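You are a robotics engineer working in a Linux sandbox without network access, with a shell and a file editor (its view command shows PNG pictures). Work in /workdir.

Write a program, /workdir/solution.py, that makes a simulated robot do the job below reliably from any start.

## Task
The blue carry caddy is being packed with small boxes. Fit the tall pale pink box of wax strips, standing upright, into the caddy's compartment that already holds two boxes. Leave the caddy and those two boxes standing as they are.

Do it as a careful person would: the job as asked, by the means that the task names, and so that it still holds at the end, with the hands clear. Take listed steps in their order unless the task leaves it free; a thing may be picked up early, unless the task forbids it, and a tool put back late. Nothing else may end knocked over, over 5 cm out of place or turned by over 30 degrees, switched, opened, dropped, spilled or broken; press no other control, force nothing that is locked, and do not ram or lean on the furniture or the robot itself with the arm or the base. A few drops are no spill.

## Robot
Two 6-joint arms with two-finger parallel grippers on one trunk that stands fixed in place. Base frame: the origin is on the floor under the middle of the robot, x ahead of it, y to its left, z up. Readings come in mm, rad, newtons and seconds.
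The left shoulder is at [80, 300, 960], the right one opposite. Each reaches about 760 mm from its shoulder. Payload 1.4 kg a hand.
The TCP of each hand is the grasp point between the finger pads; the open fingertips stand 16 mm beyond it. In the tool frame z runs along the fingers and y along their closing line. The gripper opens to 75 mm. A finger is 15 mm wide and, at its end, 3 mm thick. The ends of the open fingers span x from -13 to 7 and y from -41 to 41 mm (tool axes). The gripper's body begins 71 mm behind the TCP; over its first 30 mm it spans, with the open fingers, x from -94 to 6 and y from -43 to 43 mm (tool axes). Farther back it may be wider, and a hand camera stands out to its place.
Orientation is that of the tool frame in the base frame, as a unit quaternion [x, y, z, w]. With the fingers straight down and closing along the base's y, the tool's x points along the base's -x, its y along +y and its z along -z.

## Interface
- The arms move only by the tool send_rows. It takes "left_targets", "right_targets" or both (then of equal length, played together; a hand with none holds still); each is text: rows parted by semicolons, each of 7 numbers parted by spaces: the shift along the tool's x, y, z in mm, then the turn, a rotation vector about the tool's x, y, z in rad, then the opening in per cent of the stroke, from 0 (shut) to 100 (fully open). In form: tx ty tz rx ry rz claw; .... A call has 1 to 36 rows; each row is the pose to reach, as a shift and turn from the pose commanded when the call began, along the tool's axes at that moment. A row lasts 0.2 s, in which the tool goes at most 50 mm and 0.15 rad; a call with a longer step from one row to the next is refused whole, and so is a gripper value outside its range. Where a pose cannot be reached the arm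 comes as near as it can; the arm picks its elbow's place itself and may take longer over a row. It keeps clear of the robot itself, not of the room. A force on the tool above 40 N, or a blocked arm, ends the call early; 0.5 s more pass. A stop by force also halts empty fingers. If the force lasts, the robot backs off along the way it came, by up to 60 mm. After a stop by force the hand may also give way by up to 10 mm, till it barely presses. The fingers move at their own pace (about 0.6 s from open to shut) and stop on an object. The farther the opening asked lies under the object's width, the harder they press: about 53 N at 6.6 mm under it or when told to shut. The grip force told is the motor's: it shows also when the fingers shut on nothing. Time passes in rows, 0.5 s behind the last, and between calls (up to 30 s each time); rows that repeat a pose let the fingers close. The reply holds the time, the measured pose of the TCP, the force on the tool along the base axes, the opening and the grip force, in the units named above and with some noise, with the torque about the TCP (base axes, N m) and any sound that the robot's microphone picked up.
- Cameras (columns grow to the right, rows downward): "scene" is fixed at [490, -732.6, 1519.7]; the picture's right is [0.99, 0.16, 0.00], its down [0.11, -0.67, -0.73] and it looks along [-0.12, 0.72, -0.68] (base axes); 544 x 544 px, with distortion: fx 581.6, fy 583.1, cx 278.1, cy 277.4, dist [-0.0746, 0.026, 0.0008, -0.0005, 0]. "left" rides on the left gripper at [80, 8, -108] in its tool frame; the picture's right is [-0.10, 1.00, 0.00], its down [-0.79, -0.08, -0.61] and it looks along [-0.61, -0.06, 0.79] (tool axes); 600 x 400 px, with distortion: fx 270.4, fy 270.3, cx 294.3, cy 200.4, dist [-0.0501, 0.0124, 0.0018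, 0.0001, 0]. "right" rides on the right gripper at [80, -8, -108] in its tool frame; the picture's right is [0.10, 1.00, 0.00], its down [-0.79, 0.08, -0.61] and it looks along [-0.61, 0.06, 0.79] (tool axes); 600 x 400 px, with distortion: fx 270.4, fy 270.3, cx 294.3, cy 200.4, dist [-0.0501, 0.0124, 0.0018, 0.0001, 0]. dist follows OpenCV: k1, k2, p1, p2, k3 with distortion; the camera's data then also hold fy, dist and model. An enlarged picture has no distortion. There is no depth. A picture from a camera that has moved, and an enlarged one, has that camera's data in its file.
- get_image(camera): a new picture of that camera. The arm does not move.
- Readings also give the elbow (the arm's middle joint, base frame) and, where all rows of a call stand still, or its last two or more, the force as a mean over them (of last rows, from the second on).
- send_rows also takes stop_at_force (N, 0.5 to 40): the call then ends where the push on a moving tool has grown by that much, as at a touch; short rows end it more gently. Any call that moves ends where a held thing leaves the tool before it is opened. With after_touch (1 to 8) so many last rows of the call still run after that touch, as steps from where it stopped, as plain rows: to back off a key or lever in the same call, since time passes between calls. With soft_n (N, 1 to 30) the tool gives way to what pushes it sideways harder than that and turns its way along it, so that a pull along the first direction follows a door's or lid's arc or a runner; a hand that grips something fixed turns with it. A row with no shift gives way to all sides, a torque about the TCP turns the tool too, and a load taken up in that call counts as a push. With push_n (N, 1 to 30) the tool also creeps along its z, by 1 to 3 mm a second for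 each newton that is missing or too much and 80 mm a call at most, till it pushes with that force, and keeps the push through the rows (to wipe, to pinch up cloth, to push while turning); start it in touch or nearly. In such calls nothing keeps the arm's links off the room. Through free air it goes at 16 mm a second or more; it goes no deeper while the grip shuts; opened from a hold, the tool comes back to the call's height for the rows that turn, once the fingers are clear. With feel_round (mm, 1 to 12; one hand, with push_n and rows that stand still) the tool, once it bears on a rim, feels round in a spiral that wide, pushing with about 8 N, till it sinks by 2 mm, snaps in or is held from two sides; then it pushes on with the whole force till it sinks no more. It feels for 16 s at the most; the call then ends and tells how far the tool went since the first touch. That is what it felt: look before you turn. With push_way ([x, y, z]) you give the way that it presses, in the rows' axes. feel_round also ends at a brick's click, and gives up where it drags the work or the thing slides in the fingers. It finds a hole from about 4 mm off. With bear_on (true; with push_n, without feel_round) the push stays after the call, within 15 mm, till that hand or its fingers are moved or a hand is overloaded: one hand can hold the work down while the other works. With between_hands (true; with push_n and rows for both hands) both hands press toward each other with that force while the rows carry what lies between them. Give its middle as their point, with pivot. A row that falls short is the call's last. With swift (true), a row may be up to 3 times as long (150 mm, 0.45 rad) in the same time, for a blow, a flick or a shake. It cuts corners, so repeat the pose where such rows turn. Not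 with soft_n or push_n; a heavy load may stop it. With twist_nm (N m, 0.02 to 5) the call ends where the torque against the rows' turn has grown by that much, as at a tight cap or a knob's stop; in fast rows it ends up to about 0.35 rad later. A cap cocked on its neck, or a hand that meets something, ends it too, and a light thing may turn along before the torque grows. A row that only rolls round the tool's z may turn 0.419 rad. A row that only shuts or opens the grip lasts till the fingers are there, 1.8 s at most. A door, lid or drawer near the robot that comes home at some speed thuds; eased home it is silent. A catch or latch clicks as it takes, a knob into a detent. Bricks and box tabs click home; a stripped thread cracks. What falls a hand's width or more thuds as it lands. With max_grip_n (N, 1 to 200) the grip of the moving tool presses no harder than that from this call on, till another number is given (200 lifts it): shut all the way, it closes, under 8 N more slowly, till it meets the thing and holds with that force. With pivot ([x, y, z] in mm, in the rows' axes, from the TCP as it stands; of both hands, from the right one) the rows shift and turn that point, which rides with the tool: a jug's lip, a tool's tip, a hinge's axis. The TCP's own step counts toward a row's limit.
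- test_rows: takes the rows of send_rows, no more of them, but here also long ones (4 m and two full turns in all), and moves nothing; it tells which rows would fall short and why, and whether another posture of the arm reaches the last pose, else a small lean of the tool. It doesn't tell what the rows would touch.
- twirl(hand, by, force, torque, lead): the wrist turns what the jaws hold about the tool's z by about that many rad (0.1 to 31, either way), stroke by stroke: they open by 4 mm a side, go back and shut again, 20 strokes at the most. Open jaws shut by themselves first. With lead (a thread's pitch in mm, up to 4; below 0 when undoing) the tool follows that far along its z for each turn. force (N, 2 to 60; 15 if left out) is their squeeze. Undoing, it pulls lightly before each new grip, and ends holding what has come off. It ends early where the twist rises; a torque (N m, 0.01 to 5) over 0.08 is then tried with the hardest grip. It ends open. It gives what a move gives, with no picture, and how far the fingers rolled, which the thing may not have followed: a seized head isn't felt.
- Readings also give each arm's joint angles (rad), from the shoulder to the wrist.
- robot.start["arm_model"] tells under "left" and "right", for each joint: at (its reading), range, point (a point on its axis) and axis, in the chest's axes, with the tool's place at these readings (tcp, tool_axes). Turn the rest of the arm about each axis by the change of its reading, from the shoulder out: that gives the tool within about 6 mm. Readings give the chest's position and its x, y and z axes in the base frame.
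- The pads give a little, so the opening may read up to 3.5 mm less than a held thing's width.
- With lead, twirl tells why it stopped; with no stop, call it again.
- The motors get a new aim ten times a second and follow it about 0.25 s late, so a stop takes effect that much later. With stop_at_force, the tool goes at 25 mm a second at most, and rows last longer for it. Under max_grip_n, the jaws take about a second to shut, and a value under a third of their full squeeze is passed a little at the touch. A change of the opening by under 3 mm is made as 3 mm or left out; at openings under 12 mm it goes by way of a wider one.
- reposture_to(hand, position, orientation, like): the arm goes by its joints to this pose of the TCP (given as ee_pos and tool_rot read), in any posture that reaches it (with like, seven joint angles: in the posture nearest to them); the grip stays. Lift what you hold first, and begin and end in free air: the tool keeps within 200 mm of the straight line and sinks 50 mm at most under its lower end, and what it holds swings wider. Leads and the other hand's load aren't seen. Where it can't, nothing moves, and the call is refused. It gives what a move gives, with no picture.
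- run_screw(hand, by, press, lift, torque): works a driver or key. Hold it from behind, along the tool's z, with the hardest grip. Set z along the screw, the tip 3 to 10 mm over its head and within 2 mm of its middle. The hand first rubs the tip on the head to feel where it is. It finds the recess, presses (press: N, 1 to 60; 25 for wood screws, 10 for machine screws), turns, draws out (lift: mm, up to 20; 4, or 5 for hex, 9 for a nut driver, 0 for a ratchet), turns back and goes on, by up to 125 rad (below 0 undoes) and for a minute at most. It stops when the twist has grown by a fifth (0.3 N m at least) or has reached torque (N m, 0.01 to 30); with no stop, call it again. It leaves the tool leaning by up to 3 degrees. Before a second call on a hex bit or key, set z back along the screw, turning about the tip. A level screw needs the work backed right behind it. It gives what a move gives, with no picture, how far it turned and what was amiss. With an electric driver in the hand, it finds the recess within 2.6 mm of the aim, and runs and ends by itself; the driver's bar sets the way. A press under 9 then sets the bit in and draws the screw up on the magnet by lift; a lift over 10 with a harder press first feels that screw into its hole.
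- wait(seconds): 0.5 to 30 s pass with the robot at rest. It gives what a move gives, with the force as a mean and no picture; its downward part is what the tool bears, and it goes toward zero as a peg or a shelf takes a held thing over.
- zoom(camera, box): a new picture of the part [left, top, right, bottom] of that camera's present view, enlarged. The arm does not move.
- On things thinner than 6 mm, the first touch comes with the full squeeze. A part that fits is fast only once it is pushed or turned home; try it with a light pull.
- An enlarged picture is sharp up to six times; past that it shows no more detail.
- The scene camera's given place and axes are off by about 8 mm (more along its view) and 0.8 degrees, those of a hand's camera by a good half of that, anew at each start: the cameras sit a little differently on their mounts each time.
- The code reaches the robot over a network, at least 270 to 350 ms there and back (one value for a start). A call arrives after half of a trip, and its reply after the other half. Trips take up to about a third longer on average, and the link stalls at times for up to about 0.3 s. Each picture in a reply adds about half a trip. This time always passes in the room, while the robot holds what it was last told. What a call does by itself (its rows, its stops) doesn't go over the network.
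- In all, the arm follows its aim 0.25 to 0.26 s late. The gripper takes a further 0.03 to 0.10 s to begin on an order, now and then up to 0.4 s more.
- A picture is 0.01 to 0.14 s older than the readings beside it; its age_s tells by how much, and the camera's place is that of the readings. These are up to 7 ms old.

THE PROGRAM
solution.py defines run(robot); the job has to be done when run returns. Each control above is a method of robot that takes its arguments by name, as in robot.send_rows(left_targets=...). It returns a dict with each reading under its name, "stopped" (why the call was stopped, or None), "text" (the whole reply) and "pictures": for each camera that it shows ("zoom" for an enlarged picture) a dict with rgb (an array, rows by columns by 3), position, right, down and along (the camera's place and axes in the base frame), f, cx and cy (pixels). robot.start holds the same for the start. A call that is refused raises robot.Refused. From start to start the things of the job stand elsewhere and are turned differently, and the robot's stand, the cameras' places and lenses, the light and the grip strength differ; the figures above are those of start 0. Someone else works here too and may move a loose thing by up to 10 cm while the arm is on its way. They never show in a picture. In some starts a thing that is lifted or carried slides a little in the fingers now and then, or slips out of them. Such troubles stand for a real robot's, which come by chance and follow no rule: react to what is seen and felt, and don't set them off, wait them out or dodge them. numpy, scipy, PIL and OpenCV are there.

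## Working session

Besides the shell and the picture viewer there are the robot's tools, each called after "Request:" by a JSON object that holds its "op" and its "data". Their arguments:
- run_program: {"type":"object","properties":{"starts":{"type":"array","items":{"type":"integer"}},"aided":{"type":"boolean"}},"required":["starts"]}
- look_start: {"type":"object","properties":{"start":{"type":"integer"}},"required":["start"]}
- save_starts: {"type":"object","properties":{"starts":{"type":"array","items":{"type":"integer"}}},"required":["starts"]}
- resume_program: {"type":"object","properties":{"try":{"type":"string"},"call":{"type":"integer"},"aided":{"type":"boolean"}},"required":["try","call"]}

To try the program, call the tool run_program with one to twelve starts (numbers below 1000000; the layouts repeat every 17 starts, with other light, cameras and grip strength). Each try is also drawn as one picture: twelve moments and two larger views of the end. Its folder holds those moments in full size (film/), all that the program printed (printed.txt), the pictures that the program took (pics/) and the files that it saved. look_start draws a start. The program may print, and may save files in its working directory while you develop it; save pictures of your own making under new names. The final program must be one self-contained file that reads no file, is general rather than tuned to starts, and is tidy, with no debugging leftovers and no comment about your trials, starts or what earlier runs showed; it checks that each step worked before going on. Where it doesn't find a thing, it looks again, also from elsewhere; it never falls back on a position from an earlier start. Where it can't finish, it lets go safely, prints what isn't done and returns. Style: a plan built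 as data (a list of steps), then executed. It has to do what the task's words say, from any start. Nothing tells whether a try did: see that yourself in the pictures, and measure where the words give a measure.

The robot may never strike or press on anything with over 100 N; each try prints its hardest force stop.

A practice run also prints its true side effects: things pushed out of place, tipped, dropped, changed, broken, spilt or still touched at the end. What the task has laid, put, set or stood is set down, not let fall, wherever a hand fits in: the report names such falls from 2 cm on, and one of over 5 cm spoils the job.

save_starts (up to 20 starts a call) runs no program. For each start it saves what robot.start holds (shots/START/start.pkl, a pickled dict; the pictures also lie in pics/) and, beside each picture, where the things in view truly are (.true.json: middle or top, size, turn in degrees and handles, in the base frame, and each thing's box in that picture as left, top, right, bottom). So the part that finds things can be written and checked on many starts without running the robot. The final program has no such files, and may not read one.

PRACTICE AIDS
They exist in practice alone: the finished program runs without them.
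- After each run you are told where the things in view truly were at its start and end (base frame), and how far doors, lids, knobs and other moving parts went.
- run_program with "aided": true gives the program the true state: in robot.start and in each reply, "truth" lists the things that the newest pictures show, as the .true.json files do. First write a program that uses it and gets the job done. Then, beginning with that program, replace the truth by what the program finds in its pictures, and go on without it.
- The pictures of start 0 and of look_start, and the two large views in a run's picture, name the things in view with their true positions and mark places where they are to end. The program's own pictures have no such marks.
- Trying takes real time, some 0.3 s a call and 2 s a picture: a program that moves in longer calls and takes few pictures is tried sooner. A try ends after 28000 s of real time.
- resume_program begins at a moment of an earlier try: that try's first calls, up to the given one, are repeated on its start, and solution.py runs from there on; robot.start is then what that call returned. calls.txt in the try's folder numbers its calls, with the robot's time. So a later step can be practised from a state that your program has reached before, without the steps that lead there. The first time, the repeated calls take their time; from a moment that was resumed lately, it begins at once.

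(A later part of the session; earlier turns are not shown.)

```bash
cd /workdir; cat > solution.py <<'EOF'
import numpy as np, pickle
from scipy.spatial.transform import Rotation as Rot

def pose(r,h): return np.array(r[h+'_ee_pos'],float), Rot.from_quat(r[h+'_tool_rot']).as_matrix()
def tool(az,th):
    az,th=np.radians([az,th])
    a=np.array([np.cos(az),np.sin(az),0]); u=np.array([0,0,1.])
    z=a*np.sin(th)-u*np.cos(th); x=-a*np.cos(th)-u*np.sin(th)
    return np.stack([x,np.cross(z,x),z],1)
def run(robot):
    log=[]
    cmd={h:pose(robot.start,h) for h in ('left','right')}
    last=[robot.start]
    def move(T,g=100):
        D={}
        for h,(p,R) in T.items():
            p0,R0=cmd[h]; D[h]=R0.T@(np.array(p)-p0),Rot.from_matrix(R0.T@R).as_rotvec()
        n=int(max(max(np.linalg.norm(d)/25,np.linalg.norm(w)/0.1) for d,w in D.values()))+1
        A={}
        for h,(d,w) in D.items():
            rows=[list(d*k/n)+list(w*k/n)+[g] for k in range(1,n+1)]; rows+=rows[-1:]*2
            A[h+'_targets']=';'.join(' '.join('%.4f'%v for v in x) for x in rows)
        r=robot.send_rows(**A); last[0]=r
        for h,(p,R) in T.items():
            cmd[h]=(np.array(p,float),R)
            q,Q=pose(r,h)
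            print(h,'cmd',np.round(p),'err',np.round(q-p,1),np.round(np.degrees(Rot.from_matrix(Q@R.T).as_rotvec()),1),r['stopped'],r[h+'_wrist_force'],r[h+'_joint angles'])
    def pic(c,box=None):
        r=robot.get_image(camera=c) if box is None else robot.zoom(camera=c,box=box)
        log.append(dict(cam=c,box=box,pic=list(r['pictures'].values())[0],truth=r['truth'],read={k:v for k,v in last[0].items() if k!='pictures'})); return r
    move({h:(np.r_[cmd[h][0][:2],1005],cmd[h][1]) for h in cmd})
    move({'left':([270,300,1080],tool(0,20)),'right':([270,-300,1080],tool(0,20))},0)
    move({'left':([270,230,1130],tool(-25,30)),'right':([270,-230,1130],tool(25,30))},0)
    pic('left');pic('right');pic('scene')
    move({'left':([330,150,1130],tool(-45,35)),'right':([330,-200,1130],tool(15,35))},0)
    pic('left');pic('right')
    T={t['name']:t for t in robot.start['truth']}
    c=np.array(T['carry caddy']['centre'])
    move({'left':([270,230,1130],tool(-25,45)),'right':([c[0]-150,c[1]-40,1120],tool(30,55))},30)
    pic('left');pic('right')
    pickle.dump(log,open('log.pkl','wb'))
EOF
```

```text
(no output)
```

Request:
{"op": "run_program", "data": {"starts": [0,1,3,5,7,8,10,11,13,14], "aided": true}}

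```text
start 0: the program ran to its end; ended at 15 s after 12 calls; force stops 0; side effects: none; picture: runs/004_start0/film.png
truly, at the start (base frame, mm): wax strips box middle [411.0, 9.0, 917.0], turned 164.0 degrees; caddy top [541.0, -201.0, 854.0], turned -90.0 degrees; tumble dryer start button middle [312.0, -315.0, 760.0], slid to -0.0 (shut 0.0, open 2.0); washing machine start button middle [332.0, 325.0, 760.0], slid to -0.0 (shut 0.0, open 2.0); tumble dryer power button middle [312.0, -210.0, 760.0], slid to -0.0 (shut 0.0, open 2.0); washing machine power button middle [332.0, 430.0, 760.0], slid to -0.0 (shut 0.0, open 2.0); spray bottle middle [520.0, 450.0, 985.0], turned -90.0 degrees; tumble dryer water tank middle [386.0, 128.0, 768.0], slid to 0.0 (shut 0.0, open 200.0); cotton buds box middle [541.0, -311.0, 896.0], turned -90.0 degrees; tumble dryer program dial middle [304.0, -55.0, 776.0], turned to 0.0 degrees (shut 0.0, open 315.0); carry caddy middle [600.0, -201.0, 955.0], turned -90.0 degrees; washing machine program dial middle [324.0, 585.0, 776.0], turned to 0.0 degrees (shut 0.0, open 315.0); cotton buds box middle [541.0, -91.0, 896.0], turned -90.0 degrees; contact lenses box middle [653.0, 79.0, 875.0], turned -90.0 degrees
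truly, at the end (base frame, mm): wax strips box middle [411.0, 9.0, 917.0], turned 164.0 degrees; caddy top [541.0, -201.0, 854.0], turned -90.0 degrees; cotton buds box middle [541.0, -311.0, 896.0], turned -90.0 degrees; carry caddy middle [600.0, -201.0, 955.0], turned -90.0 degrees; cotton buds box middle [541.0, -91.0, 896.0], turned -90.0 degrees; spray bottle trigger middle [520.0, 487.0, 1075.0], turned to -0.0 degrees (shut 0.0, open 20.0); spray bottle middle [520.0, 450.0, 985.0], turned -90.0 degrees; tumble dryer power button middle [312.0, -210.0, 760.0], slid to -0.0 (shut 0.0, open 2.0); tumble dryer start button middle [312.0, -315.0, 760.0], slid to -0.0 (shut 0.0, open 2.0); tumble dryer water tank middle [386.0, 128.0, 768.0], slid to 0.0 (shut 0.0, open 200.0); tumble dryer program dial middle [304.0, -55.0, 776.0], turned to 0.0 degrees (shut 0.0, open 315.0); contact lenses box middle [653.0, 79.0, 875.0], turned -90.0 degrees
truly, parts that move: tumble dryer start button slides from 0 (shut) to 2 (open) mm: -0 at the start, -0 to -0 on the way, -0 at the end; washing machine start button slides from 0 (shut) to 2 (open) mm: -0 at the start, -0 to -0 on the way, -0 at the end; tumble dryer power button slides from 0 (shut) to 2 (open) mm: -0 at the start, -0 to -0 on the way, -0 at the end; washing machine power button slides from 0 (shut) to 2 (open) mm: -0 at the start, -0 to -0 on the way, -0 at the end; tumble dryer water tank slides from 0 (shut) to 200 (open) mm: 0 at the start, 0 to 0 on the way, 0 at the end; tumble dryer program dial turns from 0 (shut) to 315 (open) degrees: 0 at the start, 0 to 0 on the way, 0 at the end; washing machine program dial turns from 0 (shut) to 315 (open) degrees: 0 at the start, 0 to 0 on the way, 0 at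 the end; spray bottle trigger turns from 0 (shut) to 20 (open) degrees: -0 at the start, -0 to -0 on the way, -0 at the end
left cmd [ 398.  301. 1005.] err [-1.3  0.2  1. ] [ 0.  -0.2  0. ] None [-4.7, 0.0, -1.5] [-0.005, 0.435, 0.0, 1.189, 1.51, 1.564, -0.005]
right cmd [ 307. -299. 1005.] err [-0.5 -0.1 -2. ] [-0.   0.7  0. ] None [0.5, -0.2, -2.3] [-0.003, 0.079, 0.0, 1.656, 1.415, 1.562, -0.003]
left cmd [ 270  300 1080] err [4.  0.2 0.7] [-0.2 -0.5  0.1] None [1.2, 0.3, 1.6] [-0.003, -0.295, 0.0, 1.66, 1.419, 1.567, -0.002]
right cmd [ 270 -300 1080] err [2.5 0.6 0.3] [ 0.5 -0.   0.2] None [0.0, 0.1, 0.6] [-0.005, -0.293, 0.0, 1.66, 1.424, 1.559, -0.007]
left cmd [ 270  230 1130] err [ 1.   0.1 -0.9] [0.1 0.1 0.5] None [-0.3, 0.5, -2.2] [0.295, -0.318, 0.0, 1.499, 1.443, 1.508, -0.115]
right cmd [ 270 -230 1130] err [ 0.8 -1.7 -1.4] [ 0.   0.1 -0.6] None [0.0, -1.0, -2.8] [0.284, -0.321, 0.0, 1.501, 1.443, 1.501, -0.122]
left cmd [ 330  150 1130] err [-2.5  2.9 -2.5] [0.4 0.5 0.7] None [-2.3, 1.9, -3.5] [0.442, -0.099, 0.0, 1.372, 1.297, 1.386, -0.278]
right cmd [ 330 -200 1130] err [-3.5 -1.3 -1.6] [-0.1  0.6  0.3] None [-1.4, -1.6, -3.4] [0.377, -0.19, 0.0, 1.449, 1.285, 1.632, 0.091]
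left cmd [ 270  230 1130] err [-2.5 -0.8 -0.4] [ 0.2  0.5 -0.2] None [0.6, -1.1, 1.8] [0.255, -0.56, 0.0, 1.742, 1.19, 1.438, -0.133]
right cmd [ 450. -241. 1120.] err [-2.5  0.5  4.4] [-0.  -0.1 -0.3] None [-0.5, 0.9, 1.1] [0.016, -0.101, 0.0, 1.593, 0.75, 1.166, -0.307]

start 1: the program ran to its end; ended at 16 s after 12 calls; force stops 0; side effects: none; picture: runs/004_start1/film.png
truly, at the start (base frame, mm): wax strips box middle [418.0, 120.0, 917.0], turned 69.0 degrees; tumble dryer start button middle [262.0, -315.0, 760.0], slid to -0.0 (shut 0.0, open 2.0); tumble dryer power button middle [262.0, -210.0, 760.0], slid to -0.0 (shut 0.0, open 2.0); spray bottle middle [470.0, 450.0, 985.0], turned -90.0 degrees; cotton buds box middle [534.0, -230.0, 896.0], turned -90.0 degrees; tumble dryer program dial middle [254.0, -55.0, 776.0], turned to 0.0 degrees (shut 0.0, open 315.0); cotton buds box middle [534.0, -10.0, 896.0], turned -90.0 degrees; carry caddy middle [593.0, -120.0, 955.0], turned -90.0 degrees; squeegee middle [550.0, 700.0, 862.0], turned -90.0 degrees
truly, at the end (base frame, mm): wax strips box middle [418.0, 120.0, 917.0], turned 69.0 degrees; cotton buds box middle [534.0, -230.0, 896.0], turned -90.0 degrees; carry caddy middle [593.0, -120.0, 955.0], turned -90.0 degrees; cotton buds box middle [534.0, -10.0, 896.0], turned -90.0 degrees; spray bottle trigger middle [470.0, 487.0, 1075.0], turned to -0.0 degrees (shut 0.0, open 20.0); spray bottle middle [470.0, 450.0, 985.0], turned -90.0 degrees; tumble dryer power button middle [262.0, -210.0, 760.0], slid to -0.0 (shut 0.0, open 2.0); sponge middle [669.0, 118.0, 1316.0], turned -97.0 degrees; tumble dryer plug middle [846.0, -240.0, 1000.0], turned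 -90.0 degrees; tumble dryer start button middle [262.0, -315.0, 760.0], slid to -0.0 (shut 0.0, open 2.0)
truly, parts that move: tumble dryer start button slides from 0 (shut) to 2 (open) mm: -0 at the start, -0 to -0 on the way, -0 at the end; tumble dryer power button slides from 0 (shut) to 2 (open) mm: -0 at the start, -0 to -0 on the way, -0 at the end; tumble dryer program dial turns from 0 (shut) to 315 (open) degrees: 0 at the start, 0 to 0 on the way, 0 at the end; tumble dryer water tank slides from 0 (shut) to 200 (open) mm: 0 at the start, 0 to 0 on the way, 0 at the end; spray bottle trigger turns from 0 (shut) to 20 (open) degrees: -0 at the start, -0 to -0 on the way, -0 at the end; washing machine start button slides from 0 (shut) to 2 (open) mm: -0 at the start, -0 to -0 on the way, -0 at the end; washing machine power button slides from 0 (shut) to 2 (open) mm: -0 at the start, -0 to -0 on the way, -0 at the end
left cmd [ 398.  301. 1005.] err [-0.9  0.1 -2.3] [ 0.   0.1 -0.1] None [-2.0, 0.6, -1.9] [0.002, 0.438, 0.0, 1.197, 1.504, 1.578, -0.005]
right cmd [ 307. -299. 1005.] err [-2.3  0.2 -4.9] [ 0.   0.9 -0.1] None [-0.3, 0.2, -1.4] [-0.005, 0.073, 0.0, 1.672, 1.407, 1.56, -0.002]
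left cmd [ 270  300 1080] err [2.7 1.3 0.3] [ 0.2 -0.4 -0.2] None [1.7, 0.2, 2.0] [-0.005, -0.297, 0.0, 1.663, 1.419, 1.569, -0.009]
right cmd [ 270 -300 1080] err [ 1.6  0.  -1.4] [0.2 0.2 0. ] None [0.7, -0.4, 1.6] [-0.005, -0.295, 0.0, 1.667, 1.422, 1.564, -0.005]
left cmd [ 270  230 1130] err [-0.2  1.4 -3.5] [0.1 0.5 0.6] None [-0.5, 1.5, -2.8] [0.29, -0.323, 0.0, 1.51, 1.442, 1.504, -0.117]
right cmd [ 270 -230 1130] err [ 0.  -2.2 -2.2] [-0.2  0.2 -0.7] None [-1.3, -1.1, -2.3] [0.286, -0.323, 0.0, 1.506, 1.445, 1.504, -0.12]
left cmd [ 330  150 1130] err [-2.1  3.  -2.5] [0.5 0.5 0.9] None [-2.4, 1.9, -3.5] [0.442, -0.098, 0.0, 1.372, 1.295, 1.386, -0.276]
right cmd [ 330 -200 1130] err [-2.9 -2.7 -1.8] [0.1 0.9 0.4] None [-1.3, -1.6, -2.2] [0.367, -0.187, 0.0, 1.445, 1.286, 1.623, 0.086]
left cmd [ 270  230 1130] err [-1.9 -2.1 -0.7] [ 0.1  0.1 -0.6] None [1.7, -1.9, 3.7] [0.262, -0.562, 0.0, 1.745, 1.185, 1.443, -0.133]
right cmd [ 443. -160. 1120.] err [-2.2  0.2  5.3] [ 0.1 -0.2 -0.3] None [-1.6, 0.0, 1.4] [0.29, -0.093, 0.0, 1.595, 0.688, 1.384, -0.131]

start 3: the program ran to its end; ended at 15 s after 12 calls; force stops 0; side effects: none; picture: runs/004_start3/film.png
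truly, at the start (base frame, mm): wax strips box middle [368.0, 223.0, 917.0], turned -19.0 degrees; caddy top [574.0, -120.0, 854.0], turned -90.0 degrees; spray bottle middle [470.0, 450.0, 985.0], turned -90.0 degrees; washing machine start button middle [282.0, 325.0, 760.0], slid to -0.0 (shut 0.0, open 2.0); cotton buds box middle [574.0, -230.0, 896.0], turned -90.0 degrees; tumble dryer water tank middle [336.0, 128.0, 768.0], slid to 0.0 (shut 0.0, open 200.0); spray bottle trigger middle [470.0, 487.0, 1075.0], turned to -0.0 degrees (shut 0.0, open 20.0); carry caddy middle [633.0, -120.0, 955.0], turned -90.0 degrees; tumble dryer program dial middle [254.0, -55.0, 776.0], turned to 0.0 degrees (shut 0.0, open 315.0); contact lenses box middle [686.0, 160.0, 875.0], turned -90.0 degrees; cotton buds box middle [574.0, -10.0, 896.0], turned -90.0 degrees; tumble dryer cord middle [830.0, -187.0, 878.0]
truly, at the end (base frame, mm): wax strips box middle [368.0, 223.0, 917.0], turned -19.0 degrees; caddy top [574.0, -120.0, 854.0], turned -90.0 degrees; cotton buds box middle [574.0, -230.0, 896.0], turned -90.0 degrees; carry caddy middle [633.0, -120.0, 955.0], turned -90.0 degrees; cotton buds box middle [574.0, -10.0, 896.0], turned -90.0 degrees; spray bottle trigger middle [470.0, 487.0, 1075.0], turned to -0.0 degrees (shut 0.0, open 20.0); spray bottle middle [470.0, 450.0, 985.0], turned -90.0 degrees; nail brush middle [773.0, -164.0, 1317.0], turned -87.0 degrees; washing machine start button middle [282.0, 325.0, 760.0], slid to -0.0 (shut 0.0, open 2.0); tumble dryer water tank middle [336.0, 128.0, 768.0], slid to 0.0 (shut 0.0, open 200.0); tumble dryer plug middle [846.0, -240.0, 1000.0], turned -90.0 degrees; nail brush middle [725.0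, -375.0, 1317.0], turned -87.0 degrees; sponge middle [669.0, 118.0, 1316.0], turned -97.0 degrees; tumble dryer power button middle [262.0, -210.0, 760.0], slid to -0.0 (shut 0.0, open 2.0); tumble dryer program dial middle [254.0, -55.0, 776.0], turned to 0.0 degrees (shut 0.0, open 315.0); tumble dryer cord middle [830.0, -187.0, 878.0]
truly, parts that move: washing machine start button slides from 0 (shut) to 2 (open) mm: -0 at the start, -0 to -0 on the way, -0 at the end; tumble dryer water tank slides from 0 (shut) to 200 (open) mm: 0 at the start, 0 to 0 on the way, 0 at the end; spray bottle trigger turns from 0 (shut) to 20 (open) degrees: -0 at the start, -0 to -0 on the way, -0 at the end; tumble dryer program dial turns from 0 (shut) to 315 (open) degrees: 0 at the start, 0 to 0 on the way, 0 at the end; tumble dryer power button slides from 0 (shut) to 2 (open) mm: -0 at the start, -0 to -0 on the way, -0 at the end; tumble dryer start button slides from 0 (shut) to 2 (open) mm: -0 at the start, -0 to -0 on the way, -0 at the end; washing machine power button slides from 0 (shut) to 2 (open) mm: -0 at the start, -0 to -0 on the way, -0 at the end
left cmd [ 403.  297. 1005.] err [-0.4  0.  -0.9] [0. 0. 0.] None [-1.3, -0.1, -0.5] [0.005, 0.442, 0.0, 1.183, 1.494, 1.566, 0.005]
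right cmd [ 398. -301. 1005.] err [-1.  0. -1.] [ 0.   0.1 -0.1] None [-2.7, -0.6, -2.0] [-0.005, 0.442, 0.0, 1.189, 1.51, 1.566, -0.002]
left cmd [ 270  300 1080] err [ 2.8 -0.8  1.6] [-0.1 -0.1 -0.1] None [1.8, -0.3, 2.9] [0.003, -0.291, 0.0, 1.655, 1.428, 1.569, 0.002]
right cmd [ 270 -300 1080] err [ 3.1 -0.3  1. ] [ 0.1 -0.3  0. ] None [1.8, -0.2, 1.7] [-0.003, -0.293, 0.0, 1.658, 1.422, 1.567, -0.003]
left cmd [ 270  230 1130] err [ 0.3  0.2 -0.5] [ 0.1 -0.   0.5] None [-1.8, 0.7, -4.0] [0.295, -0.321, 0.0, 1.499, 1.443, 1.506, -0.115]
right cmd [ 270 -230 1130] err [ 1.5 -1.3 -1.4] [-0.4  0.2 -0.6] None [-0.2, 0.3, -2.6] [0.29, -0.316, 0.0, 1.499, 1.443, 1.508, -0.12]
left cmd [ 330  150 1130] err [-1.1  2.8 -2.8] [0.3 0.4 0.5] None [-2.8, 1.8, -3.5] [0.438, -0.098, 0.0, 1.374, 1.292, 1.381, -0.281]
right cmd [ 330 -200 1130] err [-3.5 -1.8 -2.1] [-0.3  0.7  0.2] None [-2.5, -1.8, -3.9] [0.377, -0.188, 0.0, 1.449, 1.286, 1.635, 0.091]
left cmd [ 270  230 1130] err [-1.2 -1.   1.9] [ 0.1  0.  -0.5] None [-0.6, -1.4, 3.4] [0.253, -0.559, 0.0, 1.737, 1.189, 1.436, -0.138]
right cmd [ 483. -160. 1120.] err [-4.8  1.4 -1.6] [-0.2  0.8 -0.4] None [-3.7, -0.4, -2.9] [0.264, 0.052, 0.0, 1.47, 0.689, 1.363, -0.15]

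start 5: the program ran to its end; ended at 17 s after 12 calls; force stops 0; side effects: none; picture: runs/004_start5/film.png
truly, at the start (base frame, mm): wax strips box middle [540.0, 151.0, 917.0], turned -160.0 degrees; caddy top [625.0, -170.0, 854.0], turned -90.0 degrees; washing machine start button middle [332.0, 275.0, 760.0], slid to -0.0 (shut 0.0, open 2.0); washing machine power button middle [332.0, 380.0, 760.0], slid to -0.0 (shut 0.0, open 2.0); spray bottle middle [520.0, 400.0, 985.0], turned -90.0 degrees; cotton buds box middle [625.0, -280.0, 896.0], turned -90.0 degrees; tumble dryer program dial middle [304.0, -105.0, 776.0], turned to 0.0 degrees (shut 0.0, open 315.0); tumble dryer water tank middle [386.0, 78.0, 768.0], slid to 0.0 (shut 0.0, open 200.0); carry caddy middle [684.0, -170.0, 955.0], turned -90.0 degrees; cotton buds box middle [625.0, -60.0, 896.0], turned -90.0 degrees; contact lenses box middle [737.0, 110.0, 875.0], turned -90.0 degrees; squeegee middle [600.0, 650.0, 862.0], turned -90.0 degrees; washing machine soap drawer middle [415.0, 716.0, 770.0], slid to 0.0 (shut 0.0, open 200.0)
truly, at the end (base frame, mm): wax strips box middle [540.0, 151.0, 917.0], turned -160.0 degrees; caddy top [625.0, -170.0, 854.0], turned -90.0 degrees; cotton buds box middle [625.0, -280.0, 896.0], turned -90.0 degrees; carry caddy middle [684.0, -170.0, 955.0], turned -90.0 degrees; cotton buds box middle [625.0, -60.0, 896.0], turned -90.0 degrees; spray bottle trigger middle [520.0, 437.0, 1075.0], turned to -0.0 degrees (shut 0.0, open 20.0); spray bottle middle [520.0, 400.0, 985.0], turned -90.0 degrees; sponge middle [719.0, 68.0, 1316.0], turned -97.0 degrees; tumble dryer plug middle [896.0, -290.0, 1000.0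], turned -90.0 degrees; tumble dryer water tank middle [386.0, 78.0, 768.0], slid to 0.0 (shut 0.0, open 200.0); tumble dryer power button middle [312.0, -260.0, 760.0], slid to -0.0 (shut 0.0, open 2.0); tumble dryer program dial middle [304.0, -105.0, 776.0], turned to 0.0 degrees (shut 0.0, open 315.0)
truly, parts that move: washing machine start button slides from 0 (shut) to 2 (open) mm: -0 at the start, -0 to -0 on the way, -0 at the end; washing machine power button slides from 0 (shut) to 2 (open) mm: -0 at the start, -0 to -0 on the way, -0 at the end; tumble dryer program dial turns from 0 (shut) to 315 (open) degrees: 0 at the start, 0 to 0 on the way, 0 at the end; tumble dryer water tank slides from 0 (shut) to 200 (open) mm: 0 at the start, 0 to 0 on the way, 0 at the end; washing machine soap drawer slides from 0 (shut) to 200 (open) mm: 0 at the start, 0 to 0 on the way, 0 at the end; spray bottle trigger turns from 0 (shut) to 20 (open) degrees: -0 at the start, -0 to -0 on the way, -0 at the end; tumble dryer power button slides from 0 (shut) to 2 (open) mm: -0 at the start, -0 to -0 on the way, -0 at the end; tumble dryer start button slides from 0 (shut) to 2 (open) mm: -0 at the start, -0 to -0 on the way, -0 at the end
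left cmd [ 398.  298. 1005.] err [ 0.5 -0.2  1.1] [-0.  -0.5  0. ] None [-4.4, 0.0, -2.1] [0.003, 0.435, 0.0, 1.187, 1.506, 1.562, -0.007]
right cmd [ 397. -300. 1005.] err [-0.3 -1.  -1.4] [-0.   0.1 -0.1] None [-3.5, 0.9, -2.7] [0.003, 0.442, 0.0, 1.19, 1.513, 1.578, -0.007]
left cmd [ 270  300 1080] err [ 1.2 -0.6  0.6] [-0.2 -0.2 -0.2] None [1.8, -0.2, 1.8] [0.002, -0.298, 0.0, 1.663, 1.426, 1.567, 0.0]
right cmd [ 270 -300 1080] err [ 2.7 -0.9  0.7] [-0.  -0.7  0.2] None [1.1, -0.1, 1.3] [-0.005, -0.302, 0.0, 1.665, 1.417, 1.567, -0.009]
left cmd [ 270  230 1130] err [ 1.5  0.6 -1.2] [0.2 0.1 0.4] None [-0.2, 1.1, -2.8] [0.29, -0.318, 0.0, 1.499, 1.442, 1.503, -0.122]
right cmd [ 270 -230 1130] err [ 0.8 -1.   0.2] [-0.  -0.  -0.3] None [-1.4, 0.3, -2.3] [0.288, -0.319, 0.0, 1.494, 1.447, 1.499, -0.126]
left cmd [ 330  150 1130] err [-2.5  2.7 -1.2] [0.4 0.4 0.8] None [-2.5, 1.9, -3.7] [0.442, -0.099, 0.0, 1.367, 1.299, 1.388, -0.276]
right cmd [ 330 -200 1130] err [-1.6 -2.5 -1.2] [-0.   0.6  0.4] None [-0.3, -0.3, -1.3] [0.367, -0.185, 0.0, 1.442, 1.285, 1.623, 0.08]
left cmd [ 270  230 1130] err [-0.5  0.7 -0.6] [ 0.3  0.4 -0.2] None [1.6, -0.5, 2.4] [0.246, -0.559, 0.0, 1.742, 1.187, 1.436, -0.14]
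right cmd [ 534. -210. 1120.] err [-3.3  0.5 -1.5] [-0.2  0.8 -0.4] None [-5.0, 0.6, -3.7] [0.096, 0.232, 0.0, 1.255, 0.754, 1.229, -0.253]

start 7: the program ran to its end; ended at 17 s after 12 calls; force stops 0; side effects: none; picture: runs/004_start7/film.png
truly, at the start (base frame, mm): wax strips box middle [508.0, 28.0, 917.0], turned 34.0 degrees; caddy top [651.0, -170.0, 854.0], turned -90.0 degrees; washing machine start button middle [332.0, 275.0, 760.0], slid to -0.0 (shut 0.0, open 2.0); tumble dryer power button middle [312.0, -260.0, 760.0], slid to -0.0 (shut 0.0, open 2.0); washing machine power button middle [332.0, 380.0, 760.0], slid to -0.0 (shut 0.0, open 2.0); spray bottle middle [520.0, 400.0, 985.0], turned -90.0 degrees; tumble dryer program dial middle [304.0, -105.0, 776.0], turned to 0.0 degrees (shut 0.0, open 315.0); tumble dryer water tank middle [386.0, 78.0, 768.0], slid to 0.0 (shut 0.0, open 200.0); cotton buds box middle [651.0, -280.0, 896.0], turned -90.0 degrees; spray bottle trigger middle [520.0, 437.0, 1075.0], turned to -0.0 degrees (shut 0.0, open 20.0); washing machine program dial middle [324.0, 535.0, 776.0], turned to 0.0 degrees (shut 0.0, open 315.0); carry caddy middle [710.0, -170.0, 955.0], turned -90.0 degrees; cotton buds box middle [651.0, -60.0, 896.0], turned -90.0 degrees; contact lenses box middle [763.0, 110.0, 875.0], turned -90.0 degrees; squeegee middle [600.0, 650.0, 862.0], turned -90.0 degrees
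truly, at the end (base frame, mm): wax strips box middle [508.0, 28.0, 917.0], turned 34.0 degrees; caddy top [651.0, -170.0, 854.0], turned -90.0 degrees; cotton buds box middle [651.0, -280.0, 896.0], turned -90.0 degrees; carry caddy middle [710.0, -170.0, 955.0], turned -90.0 degrees; cotton buds box middle [651.0, -60.0, 896.0], turned -90.0 degrees; spray bottle trigger middle [520.0, 437.0, 1075.0], turned to -0.0 degrees (shut 0.0, open 20.0); nail brush middle [823.0, -214.0, 1317.0], turned -87.0 degrees; spray bottle middle [520.0, 400.0, 985.0], turned -90.0 degrees; tumble dryer plug middle [896.0, -290.0, 1000.0], turned -90.0 degrees; washing machine start button middle [332.0, 275.0, 760.0], slid to -0.0 (shut 0.0, open 2.0); sponge middle [719.0, 68.0, 1316.0], turned -97.0 degrees; washing machine power button middle [332.0, 380.0, 760.0], slid to -0.0 (shut 0.0, open 2.0); tumble dryer cord middle [880.0, -237.0, 878.0]; tumble dryer water tank middle [386.0, 78.0, 768.0], slid to 0.0 (shut 0.0, open 200.0); tumble dryer power button middle [312.0, -260.0, 760.0], slid to -0.0 (shut 0.0, open 2.0); tumble dryer program dial middle [304.0, -105.0, 776.0], turned to 0.0 degrees (shut 0.0, open 315.0)
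truly, parts that move: washing machine start button slides from 0 (shut) to 2 (open) mm: -0 at the start, -0 to -0 on the way, -0 at the end; tumble dryer power button slides from 0 (shut) to 2 (open) mm: -0 at the start, -0 to -0 on the way, -0 at the end; washing machine power button slides from 0 (shut) to 2 (open) mm: -0 at the start, -0 to -0 on the way, -0 at the end; tumble dryer program dial turns from 0 (shut) to 315 (open) degrees: 0 at the start, 0 to 0 on the way, 0 at the end; tumble dryer water tank slides from 0 (shut) to 200 (open) mm: 0 at the start, 0 to 0 on the way, 0 at the end; spray bottle trigger turns from 0 (shut) to 20 (open) degrees: -0 at the start, -0 to -0 on the way, -0 at the end; washing machine program dial turns from 0 (shut) to 315 (open) degrees: 0 at the start, 0 to 0 on the way, 0 at the end; tumble dryer start button slides from 0 (shut) to 2 (open) mm: -0 at the start, -0 to -0 on the way, -0 at the end
left cmd [ 398.  300. 1005.] err [-0.6  0.1  0.9] [-0.  -0.1  0. ] None [-4.0, -0.5, -2.7] [-0.002, 0.44, 0.0, 1.182, 1.515, 1.564, -0.005]
right cmd [ 398. -299. 1005.] err [-0.3  0.8  0.7] [ 0.  -0.2  0.1] None [-3.8, 0.1, -1.7] [0.003, 0.438, 0.0, 1.185, 1.511, 1.566, -0.005]
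left cmd [ 270  300 1080] err [2.4 0.4 2.1] [ 0.  -0.3 -0.1] None [1.1, -0.5, 2.3] [-0.002, -0.295, 0.0, 1.655, 1.428, 1.569, -0.003]
right cmd [ 270 -300 1080] err [ 3.3 -1.   0.2] [ 0.1 -0.  -0.1] None [2.2, 0.5, 0.9] [-0.005, -0.29, 0.0, 1.658, 1.424, 1.569, -0.005]
left cmd [ 270  230 1130] err [-0.5  0.9 -2.4] [0.1 0.4 0.7] None [0.6, 0.9, -1.9] [0.291, -0.319, 0.0, 1.504, 1.447, 1.504, -0.113]
right cmd [ 270 -230 1130] err [ 1.6 -0.2 -4.8] [-0.2  0.6 -0.5] None [0.1, -0.2, -1.9] [0.291, -0.316, 0.0, 1.511, 1.438, 1.504, -0.119]
left cmd [ 330  150 1130] err [-2.6  1.5 -1.3] [0.3 0.6 0.6] None [-1.0, 1.3, -2.3] [0.445, -0.094, 0.0, 1.363, 1.3, 1.384, -0.276]
right cmd [ 330 -200 1130] err [-3.4 -2.4 -2. ] [-0.2  0.6  0.5] None [-1.8, -1.5, -1.9] [0.372, -0.192, 0.0, 1.454, 1.283, 1.627, 0.082]
left cmd [ 270  230 1130] err [-0.4 -1.1  1.6] [ 0.3  0.1 -0.4] None [0.9, -0.7, 1.7] [0.258, -0.555, 0.0, 1.735, 1.189, 1.443, -0.136]
right cmd [ 560. -210. 1120.] err [-3.7  1.   1.2] [ 0.   0.3 -0. ] None [-6.1, 0.4, -3.5] [0.089, 0.34, 0.0, 1.107, 0.785, 1.218, -0.262]

start 8: the program ran to its end; ended at 15 s after 12 calls; force stops 0; side effects: none; picture: runs/004_start8/film.png
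truly, at the start (base frame, mm): wax strips box middle [449.0, 48.0, 917.0], turned 29.0 degrees; caddy top [491.0, -232.0, 854.0], turned -90.0 degrees; washing machine start button middle [282.0, 275.0, 760.0], slid to -0.0 (shut 0.0, open 2.0); tumble dryer power button middle [262.0, -260.0, 760.0], slid to -0.0 (shut 0.0, open 2.0); tumble dryer start button middle [262.0, -365.0, 760.0], slid to -0.0 (shut 0.0, open 2.0); washing machine power button middle [282.0, 380.0, 760.0], slid to -0.0 (shut 0.0, open 2.0); cotton buds box middle [491.0, -342.0, 896.0], turned -90.0 degrees; spray bottle middle [470.0, 400.0, 985.0], turned -90.0 degrees; tumble dryer program dial middle [254.0, -105.0, 776.0], turned to 0.0 degrees (shut 0.0, open 315.0); tumble dryer water tank middle [336.0, 78.0, 768.0], slid to 0.0 (shut 0.0, open 200.0); carry caddy middle [550.0, -232.0, 955.0], turned -90.0 degrees; cotton buds box middle [491.0, -122.0, 896.0], turned -90.0 degrees; washing machine program dial middle [274.0, 535.0, 776.0], turned to 0.0 degrees (shut 0.0, open 315.0); contact lenses box middle [603.0, 48.0, 875.0], turned -90.0 degrees; squeegee middle [550.0, 650.0, 862.0], turned -90.0 degrees
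truly, at the end (base frame, mm): wax strips box middle [449.0, 48.0, 917.0], turned 29.0 degrees; caddy top [491.0, -232.0, 854.0], turned -90.0 degrees; cotton buds box middle [491.0, -342.0, 896.0], turned -90.0 degrees; carry caddy middle [550.0, -232.0, 955.0], turned -90.0 degrees; cotton buds box middle [491.0, -122.0, 896.0], turned -90.0 degrees; spray bottle trigger middle [470.0, 437.0, 1075.0], turned to -0.0 degrees (shut 0.0, open 20.0); spray bottle middle [470.0, 400.0, 985.0], turned -90.0 degrees; tumble dryer power button middle [262.0, -260.0, 760.0], slid to -0.0 (shut 0.0, open 2.0); tumble dryer water tank middle [336.0, 78.0, 768.0], slid to 0.0 (shut 0.0, open 200.0); tumble dryer start button middle [262.0, -365.0, 760.0], slid to -0.0 (shut 0.0, open 2.0); tumble dryer program dial middle [254.0, -105.0, 776.0], turned to 0.0 degrees (shut 0.0, open 315.0); nail brush middle [773.0, -214.0, 1317.0], turned -87.0 degrees
truly, parts that move: washing machine start button slides from 0 (shut) to 2 (open) mm: -0 at the start, -0 to -0 on the way, -0 at the end; tumble dryer power button slides from 0 (shut) to 2 (open) mm: -0 at the start, -0 to -0 on the way, -0 at the end; tumble dryer start button slides from 0 (shut) to 2 (open) mm: -0 at the start, -0 to -0 on the way, -0 at the end; washing machine power button slides from 0 (shut) to 2 (open) mm: -0 at the start, -0 to -0 on the way, -0 at the end; tumble dryer program dial turns from 0 (shut) to 315 (open) degrees: 0 at the start, 0 to 0 on the way, 0 at the end; tumble dryer water tank slides from 0 (shut) to 200 (open) mm: 0 at the start, 0 to 0 on the way, 0 at the end; washing machine program dial turns from 0 (shut) to 315 (open) degrees: 0 at the start, 0 to 0 on the way, 0 at the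 end; spray bottle trigger turns from 0 (shut) to 20 (open) degrees: -0 at the start, -0 to -0 on the way, -0 at the end
left cmd [ 307.  300. 1005.] err [-0.2  0.4 -3.4] [ 0.1  0.5 -0.1] None [-0.3, -0.1, -2.7] [0.003, 0.073, 0.0, 1.663, 1.405, 1.578, -0.007]
right cmd [ 305. -300. 1005.] err [-1.  -0.1 -4. ] [-0.1  0.7 -0.1] None [-0.4, -0.6, -2.0] [-0.003, 0.075, 0.0, 1.667, 1.415, 1.564, -0.003]
left cmd [ 270  300 1080] err [ 1.2  0.4 -0.8] [ 0.3 -0.1 -0.2] None [-0.1, 0.0, -0.5] [0.002, -0.3, 0.0, 1.669, 1.422, 1.576, -0.002]
right cmd [ 270 -300 1080] err [ 0.5  1.2 -2.5] [0.2 0.4 0. ] None [1.6, -0.1, -0.7] [0.003, -0.298, 0.0, 1.674, 1.422, 1.569, 0.003]
left cmd [ 270  230 1130] err [ 1.2  1.5 -2. ] [0.3 0.3 0.6] None [0.9, 1.7, -1.0] [0.29, -0.318, 0.0, 1.501, 1.445, 1.506, -0.12]
right cmd [ 270 -230 1130] err [ 0.2  0.1 -1.2] [-0.1  0.5 -0.5] None [-1.4, -0.5, -4.1] [0.293, -0.318, 0.0, 1.497, 1.447, 1.503, -0.117]
left cmd [ 330  150 1130] err [-2.7  2.6 -1.9] [0.3 0.6 0.7] None [-3.0, 2.3, -2.8] [0.442, -0.099, 0.0, 1.374, 1.295, 1.382, -0.276]
right cmd [ 330 -200 1130] err [-1.3 -0.8 -1.9] [-0.1  0.5  0.2] None [-1.7, -2.1, -2.8] [0.375, -0.183, 0.0, 1.445, 1.279, 1.634, 0.091]
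left cmd [ 270  230 1130] err [-1.8 -0.9  0.8] [ 0.3  0.5 -0.5] None [0.6, -0.6, 2.2] [0.257, -0.555, 0.0, 1.733, 1.196, 1.44, -0.136]
right cmd [ 400. -272. 1120.] err [-1.8  0.1  3.8] [-0.2 -0.4 -0.4] None [0.3, -0.4, 2.4] [-0.11, -0.267, 0.0, 1.721, 0.827, 1.07, -0.396]

start 10: the program ran to its end; ended at 15 s after 12 calls; force stops 0; side effects: none; picture: runs/004_start10/film.png
truly, at the start (base frame, mm): wax strips box middle [360.0, 231.0, 917.0], turned -69.0 degrees; caddy top [435.0, -70.0, 854.0], turned -90.0 degrees; washing machine start button middle [332.0, 375.0, 760.0], slid to -0.0 (shut 0.0, open 2.0); tumble dryer water tank middle [386.0, 178.0, 768.0], slid to 0.0 (shut 0.0, open 200.0); contact lenses box middle [547.0, 210.0, 875.0], turned -90.0 degrees; tumble dryer start button middle [312.0, -265.0, 760.0], slid to -0.0 (shut 0.0, open 2.0); washing machine power button middle [332.0, 480.0, 760.0], slid to -0.0 (shut 0.0, open 2.0); cotton buds box middle [435.0, -180.0, 896.0], turned -90.0 degrees; spray bottle middle [520.0, 500.0, 985.0], turned -90.0 degrees; cotton buds box middle [435.0, 40.0, 896.0], turned -90.0 degrees; tumble dryer power button middle [312.0, -160.0, 760.0], slid to -0.0 (shut 0.0, open 2.0); spray bottle trigger middle [520.0, 537.0, 1075.0], turned to -0.0 degrees (shut 0.0, open 20.0); tumble dryer program dial middle [304.0, -5.0, 776.0], turned to 0.0 degrees (shut 0.0, open 315.0); carry caddy middle [494.0, -70.0, 955.0], turned -90.0 degrees; washing machine program dial middle [324.0, 635.0, 776.0], turned to 0.0 degrees (shut 0.0, open 315.0)
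truly, at the end (base frame, mm): wax strips box middle [360.0, 231.0, 917.0], turned -69.0 degrees; cotton buds box middle [435.0, -180.0, 896.0], turned -90.0 degrees; carry caddy middle [494.0, -70.0, 955.0], turned -90.0 degrees; cotton buds box middle [435.0, 40.0, 896.0], turned -90.0 degrees; tumble dryer power button middle [312.0, -160.0, 760.0], slid to -0.0 (shut 0.0, open 2.0); contact lenses box middle [547.0, 210.0, 875.0], turned -90.0 degrees; tumble dryer water tank middle [386.0, 178.0, 768.0], slid to 0.0 (shut 0.0, open 200.0); tumble dryer start button middle [312.0, -265.0, 760.0], slid to -0.0 (shut 0.0, open 2.0); washing machine start button middle [332.0, 375.0, 760.0], slid to -0.0 (shut 0.0, open 2.0); spray bottle trigger middle [520.0, 537.0, 1075.0], turned to -0.0 degrees (shut 0.0, open 20.0); spray bottle middle [520.0, 500.0, 985.0], turned -90.0 degrees; washing machine power button middle [332.0, 480.0, 760.0], slid to -0.0 (shut 0.0, open 2.0)
truly, parts that move: washing machine start button slides from 0 (shut) to 2 (open) mm: -0 at the start, -0 to -0 on the way, -0 at the end; tumble dryer water tank slides from 0 (shut) to 200 (open) mm: 0 at the start, 0 to 0 on the way, 0 at the end; tumble dryer start button slides from 0 (shut) to 2 (open) mm: -0 at the start, -0 to -0 on the way, -0 at the end; washing machine power button slides from 0 (shut) to 2 (open) mm: -0 at the start, -0 to -0 on the way, -0 at the end; tumble dryer power button slides from 0 (shut) to 2 (open) mm: -0 at the start, -0 to -0 on the way, -0 at the end; spray bottle trigger turns from 0 (shut) to 20 (open) degrees: -0 at the start, -0 to -0 on the way, -0 at the end; tumble dryer program dial turns from 0 (shut) to 315 (open) degrees: 0 at the start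, 0 to 0 on the way, 0 at the end; washing machine program dial turns from 0 (shut) to 315 (open) degrees: 0 at the start, 0 to 0 on the way, 0 at the end
left cmd [ 399.  301. 1005.] err [-0.4  0.7 -3.1] [-0.   0.1  0.1] None [-2.8, 0.0, -2.2] [-0.002, 0.438, 0.0, 1.201, 1.496, 1.576, 0.005]
right cmd [ 380. -407. 1005.] err [ 0.1  0.1 -1.2] [-0.1 -0.2 -0.1] None [-3.7, 0.4, -2.9] [-0.29, 0.424, 0.0, 1.211, 1.496, 1.562, -0.297]
left cmd [ 270  300 1080] err [ 1.4  0.7 -0.7] [-0.1 -0.   0.1] None [1.3, 0.6, 1.9] [-0.005, -0.3, 0.0, 1.669, 1.422, 1.567, -0.003]
right cmd [ 270 -300 1080] err [-0.2 -0.5 -0.7] [ 0.1 -0.   0. ] None [2.3, -1.0, 0.8] [-0.005, -0.305, 0.0, 1.672, 1.424, 1.567, -0.005]
left cmd [ 270  230 1130] err [ 1.   0.5 -1.4] [-0.1  0.2  0.7] None [-0.1, 1.0, -2.0] [0.29, -0.319, 0.0, 1.503, 1.442, 1.503, -0.115]
right cmd [ 270 -230 1130] err [-0.3 -0.4 -1.1] [-0.3 -0.1 -0.7] None [-0.8, -0.2, -2.4] [0.298, -0.323, 0.0, 1.503, 1.443, 1.511, -0.112]
left cmd [ 330  150 1130] err [-2.6  4.  -2.9] [0.3 0.4 0.5] None [-2.8, 1.0, -3.5] [0.435, -0.105, 0.0, 1.382, 1.29, 1.379, -0.281]
right cmd [ 330 -200 1130] err [-2.5 -1.4 -2.8] [0.  0.7 0.3] None [-1.2, -2.4, -2.0] [0.374, -0.187, 0.0, 1.452, 1.279, 1.628, 0.089]
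left cmd [ 270  230 1130] err [ 0.  -0.4  0.3] [ 0.1  0.2 -0.1] None [0.9, -1.6, -0.1] [0.253, -0.557, 0.0, 1.74, 1.185, 1.442, -0.133]
right cmd [ 344. -110. 1120.] err [ 0.4 -0.6 -0.8] [-0.1  0.6 -0.5] None [2.0, 1.6, 2.7] [0.618, -0.328, 0.0, 1.796, 0.728, 1.651, 0.063]

start 11: the program ran to its end; ended at 16 s after 12 calls; force stops 0; side effects: none; picture: runs/004_start11/film.png
truly, at the start (base frame, mm): wax strips box middle [457.0, 204.0, 917.0], turned -113.0 degrees; caddy top [438.0, -120.0, 854.0], turned -90.0 degrees; washing machine start button middle [332.0, 325.0, 760.0], slid to -0.0 (shut 0.0, open 2.0); tumble dryer start button middle [312.0, -315.0, 760.0], slid to -0.0 (shut 0.0, open 2.0); washing machine power button middle [332.0, 430.0, 760.0], slid to -0.0 (shut 0.0, open 2.0); cotton buds box middle [438.0, -230.0, 896.0], turned -90.0 degrees; tumble dryer water tank middle [386.0, 128.0, 768.0], slid to 0.0 (shut 0.0, open 200.0); tumble dryer power button middle [312.0, -210.0, 760.0], slid to -0.0 (shut 0.0, open 2.0); spray bottle middle [520.0, 450.0, 985.0], turned -90.0 degrees; contact lenses box middle [550.0, 160.0, 875.0], turned -90.0 degrees; washing machine program dial middle [324.0, 585.0, 776.0], turned to 0.0 degrees (shut 0.0, open 315.0); carry caddy middle [497.0, -120.0, 955.0], turned -90.0 degrees; cotton buds box middle [438.0, -10.0, 896.0], turned -90.0 degrees; tumble dryer program dial middle [304.0, -55.0, 776.0], turned to 0.0 degrees (shut 0.0, open 315.0)
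truly, at the end (base frame, mm): wax strips box middle [457.0, 204.0, 917.0], turned -113.0 degrees; caddy top [438.0, -120.0, 854.0], turned -90.0 degrees; cotton buds box middle [438.0, -230.0, 896.0], turned -90.0 degrees; carry caddy middle [497.0, -120.0, 955.0], turned -90.0 degrees; cotton buds box middle [438.0, -10.0, 896.0], turned -90.0 degrees; tumble dryer power button middle [312.0, -210.0, 760.0], slid to -0.0 (shut 0.0, open 2.0); spray bottle trigger middle [520.0, 487.0, 1075.0], turned to -0.0 degrees (shut 0.0, open 20.0); tumble dryer start button middle [312.0, -315.0, 760.0], slid to -0.0 (shut 0.0, open 2.0); spray bottle middle [520.0, 450.0, 985.0], turned -90.0 degrees; washing machine start button middle [332.0, 325.0, 760.0], slid to -0.0 (shut 0.0, open 2.0); contact lenses box middle [550.0, 160.0, 875.0], turned -90.0 degrees; tumble dryer water tank middle [386.0, 128.0, 768.0], slid to 0.0 (shut 0.0, open 200.0); washing machine power button middle [332.0, 430.0, 760.0], slid to -0.0 (shut 0.0, open 2.0)
truly, parts that move: washing machine start button slides from 0 (shut) to 2 (open) mm: -0 at the start, -0 to -0 on the way, -0 at the end; tumble dryer start button slides from 0 (shut) to 2 (open) mm: -0 at the start, -0 to -0 on the way, -0 at the end; washing machine power button slides from 0 (shut) to 2 (open) mm: -0 at the start, -0 to -0 on the way, -0 at the end; tumble dryer water tank slides from 0 (shut) to 200 (open) mm: 0 at the start, 0 to 0 on the way, 0 at the end; tumble dryer power button slides from 0 (shut) to 2 (open) mm: -0 at the start, -0 to -0 on the way, -0 at the end; washing machine program dial turns from 0 (shut) to 315 (open) degrees: 0 at the start, 0 to 0 on the way, 0 at the end; tumble dryer program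 dial turns from 0 (shut) to 315 (open) degrees: 0 at the start, 0 to 0 on the way, 0 at the end; spray bottle trigger turns from 0 (shut) to 20 (open) degrees: -0 at the start, -0 to -0 on the way, -0 at the end
left cmd [ 306.  302. 1005.] err [-1.1  0.4 -4.4] [-0.   0.8  0. ] None [-0.8, 0.1, -2.1] [-0.007, 0.075, 0.0, 1.667, 1.412, 1.574, -0.005]
right cmd [ 380. -407. 1005.] err [-0.8  1.  -0.6] [0. 0. 0.] None [-4.3, 1.9, -1.4] [-0.286, 0.422, 0.0, 1.213, 1.503, 1.566, -0.297]
left cmd [ 270  300 1080] err [ 0.8  0.9 -3.7] [-0.   0.5  0.2] None [0.4, 0.1, -1.0] [-0.003, -0.297, 0.0, 1.677, 1.421, 1.571, 0.0]
right cmd [ 270 -300 1080] err [ 0.7 -0.3 -0.4] [0.1 0.1 0.1] None [1.3, -0.6, 2.6] [-0.002, -0.298, 0.0, 1.665, 1.426, 1.569, -0.003]
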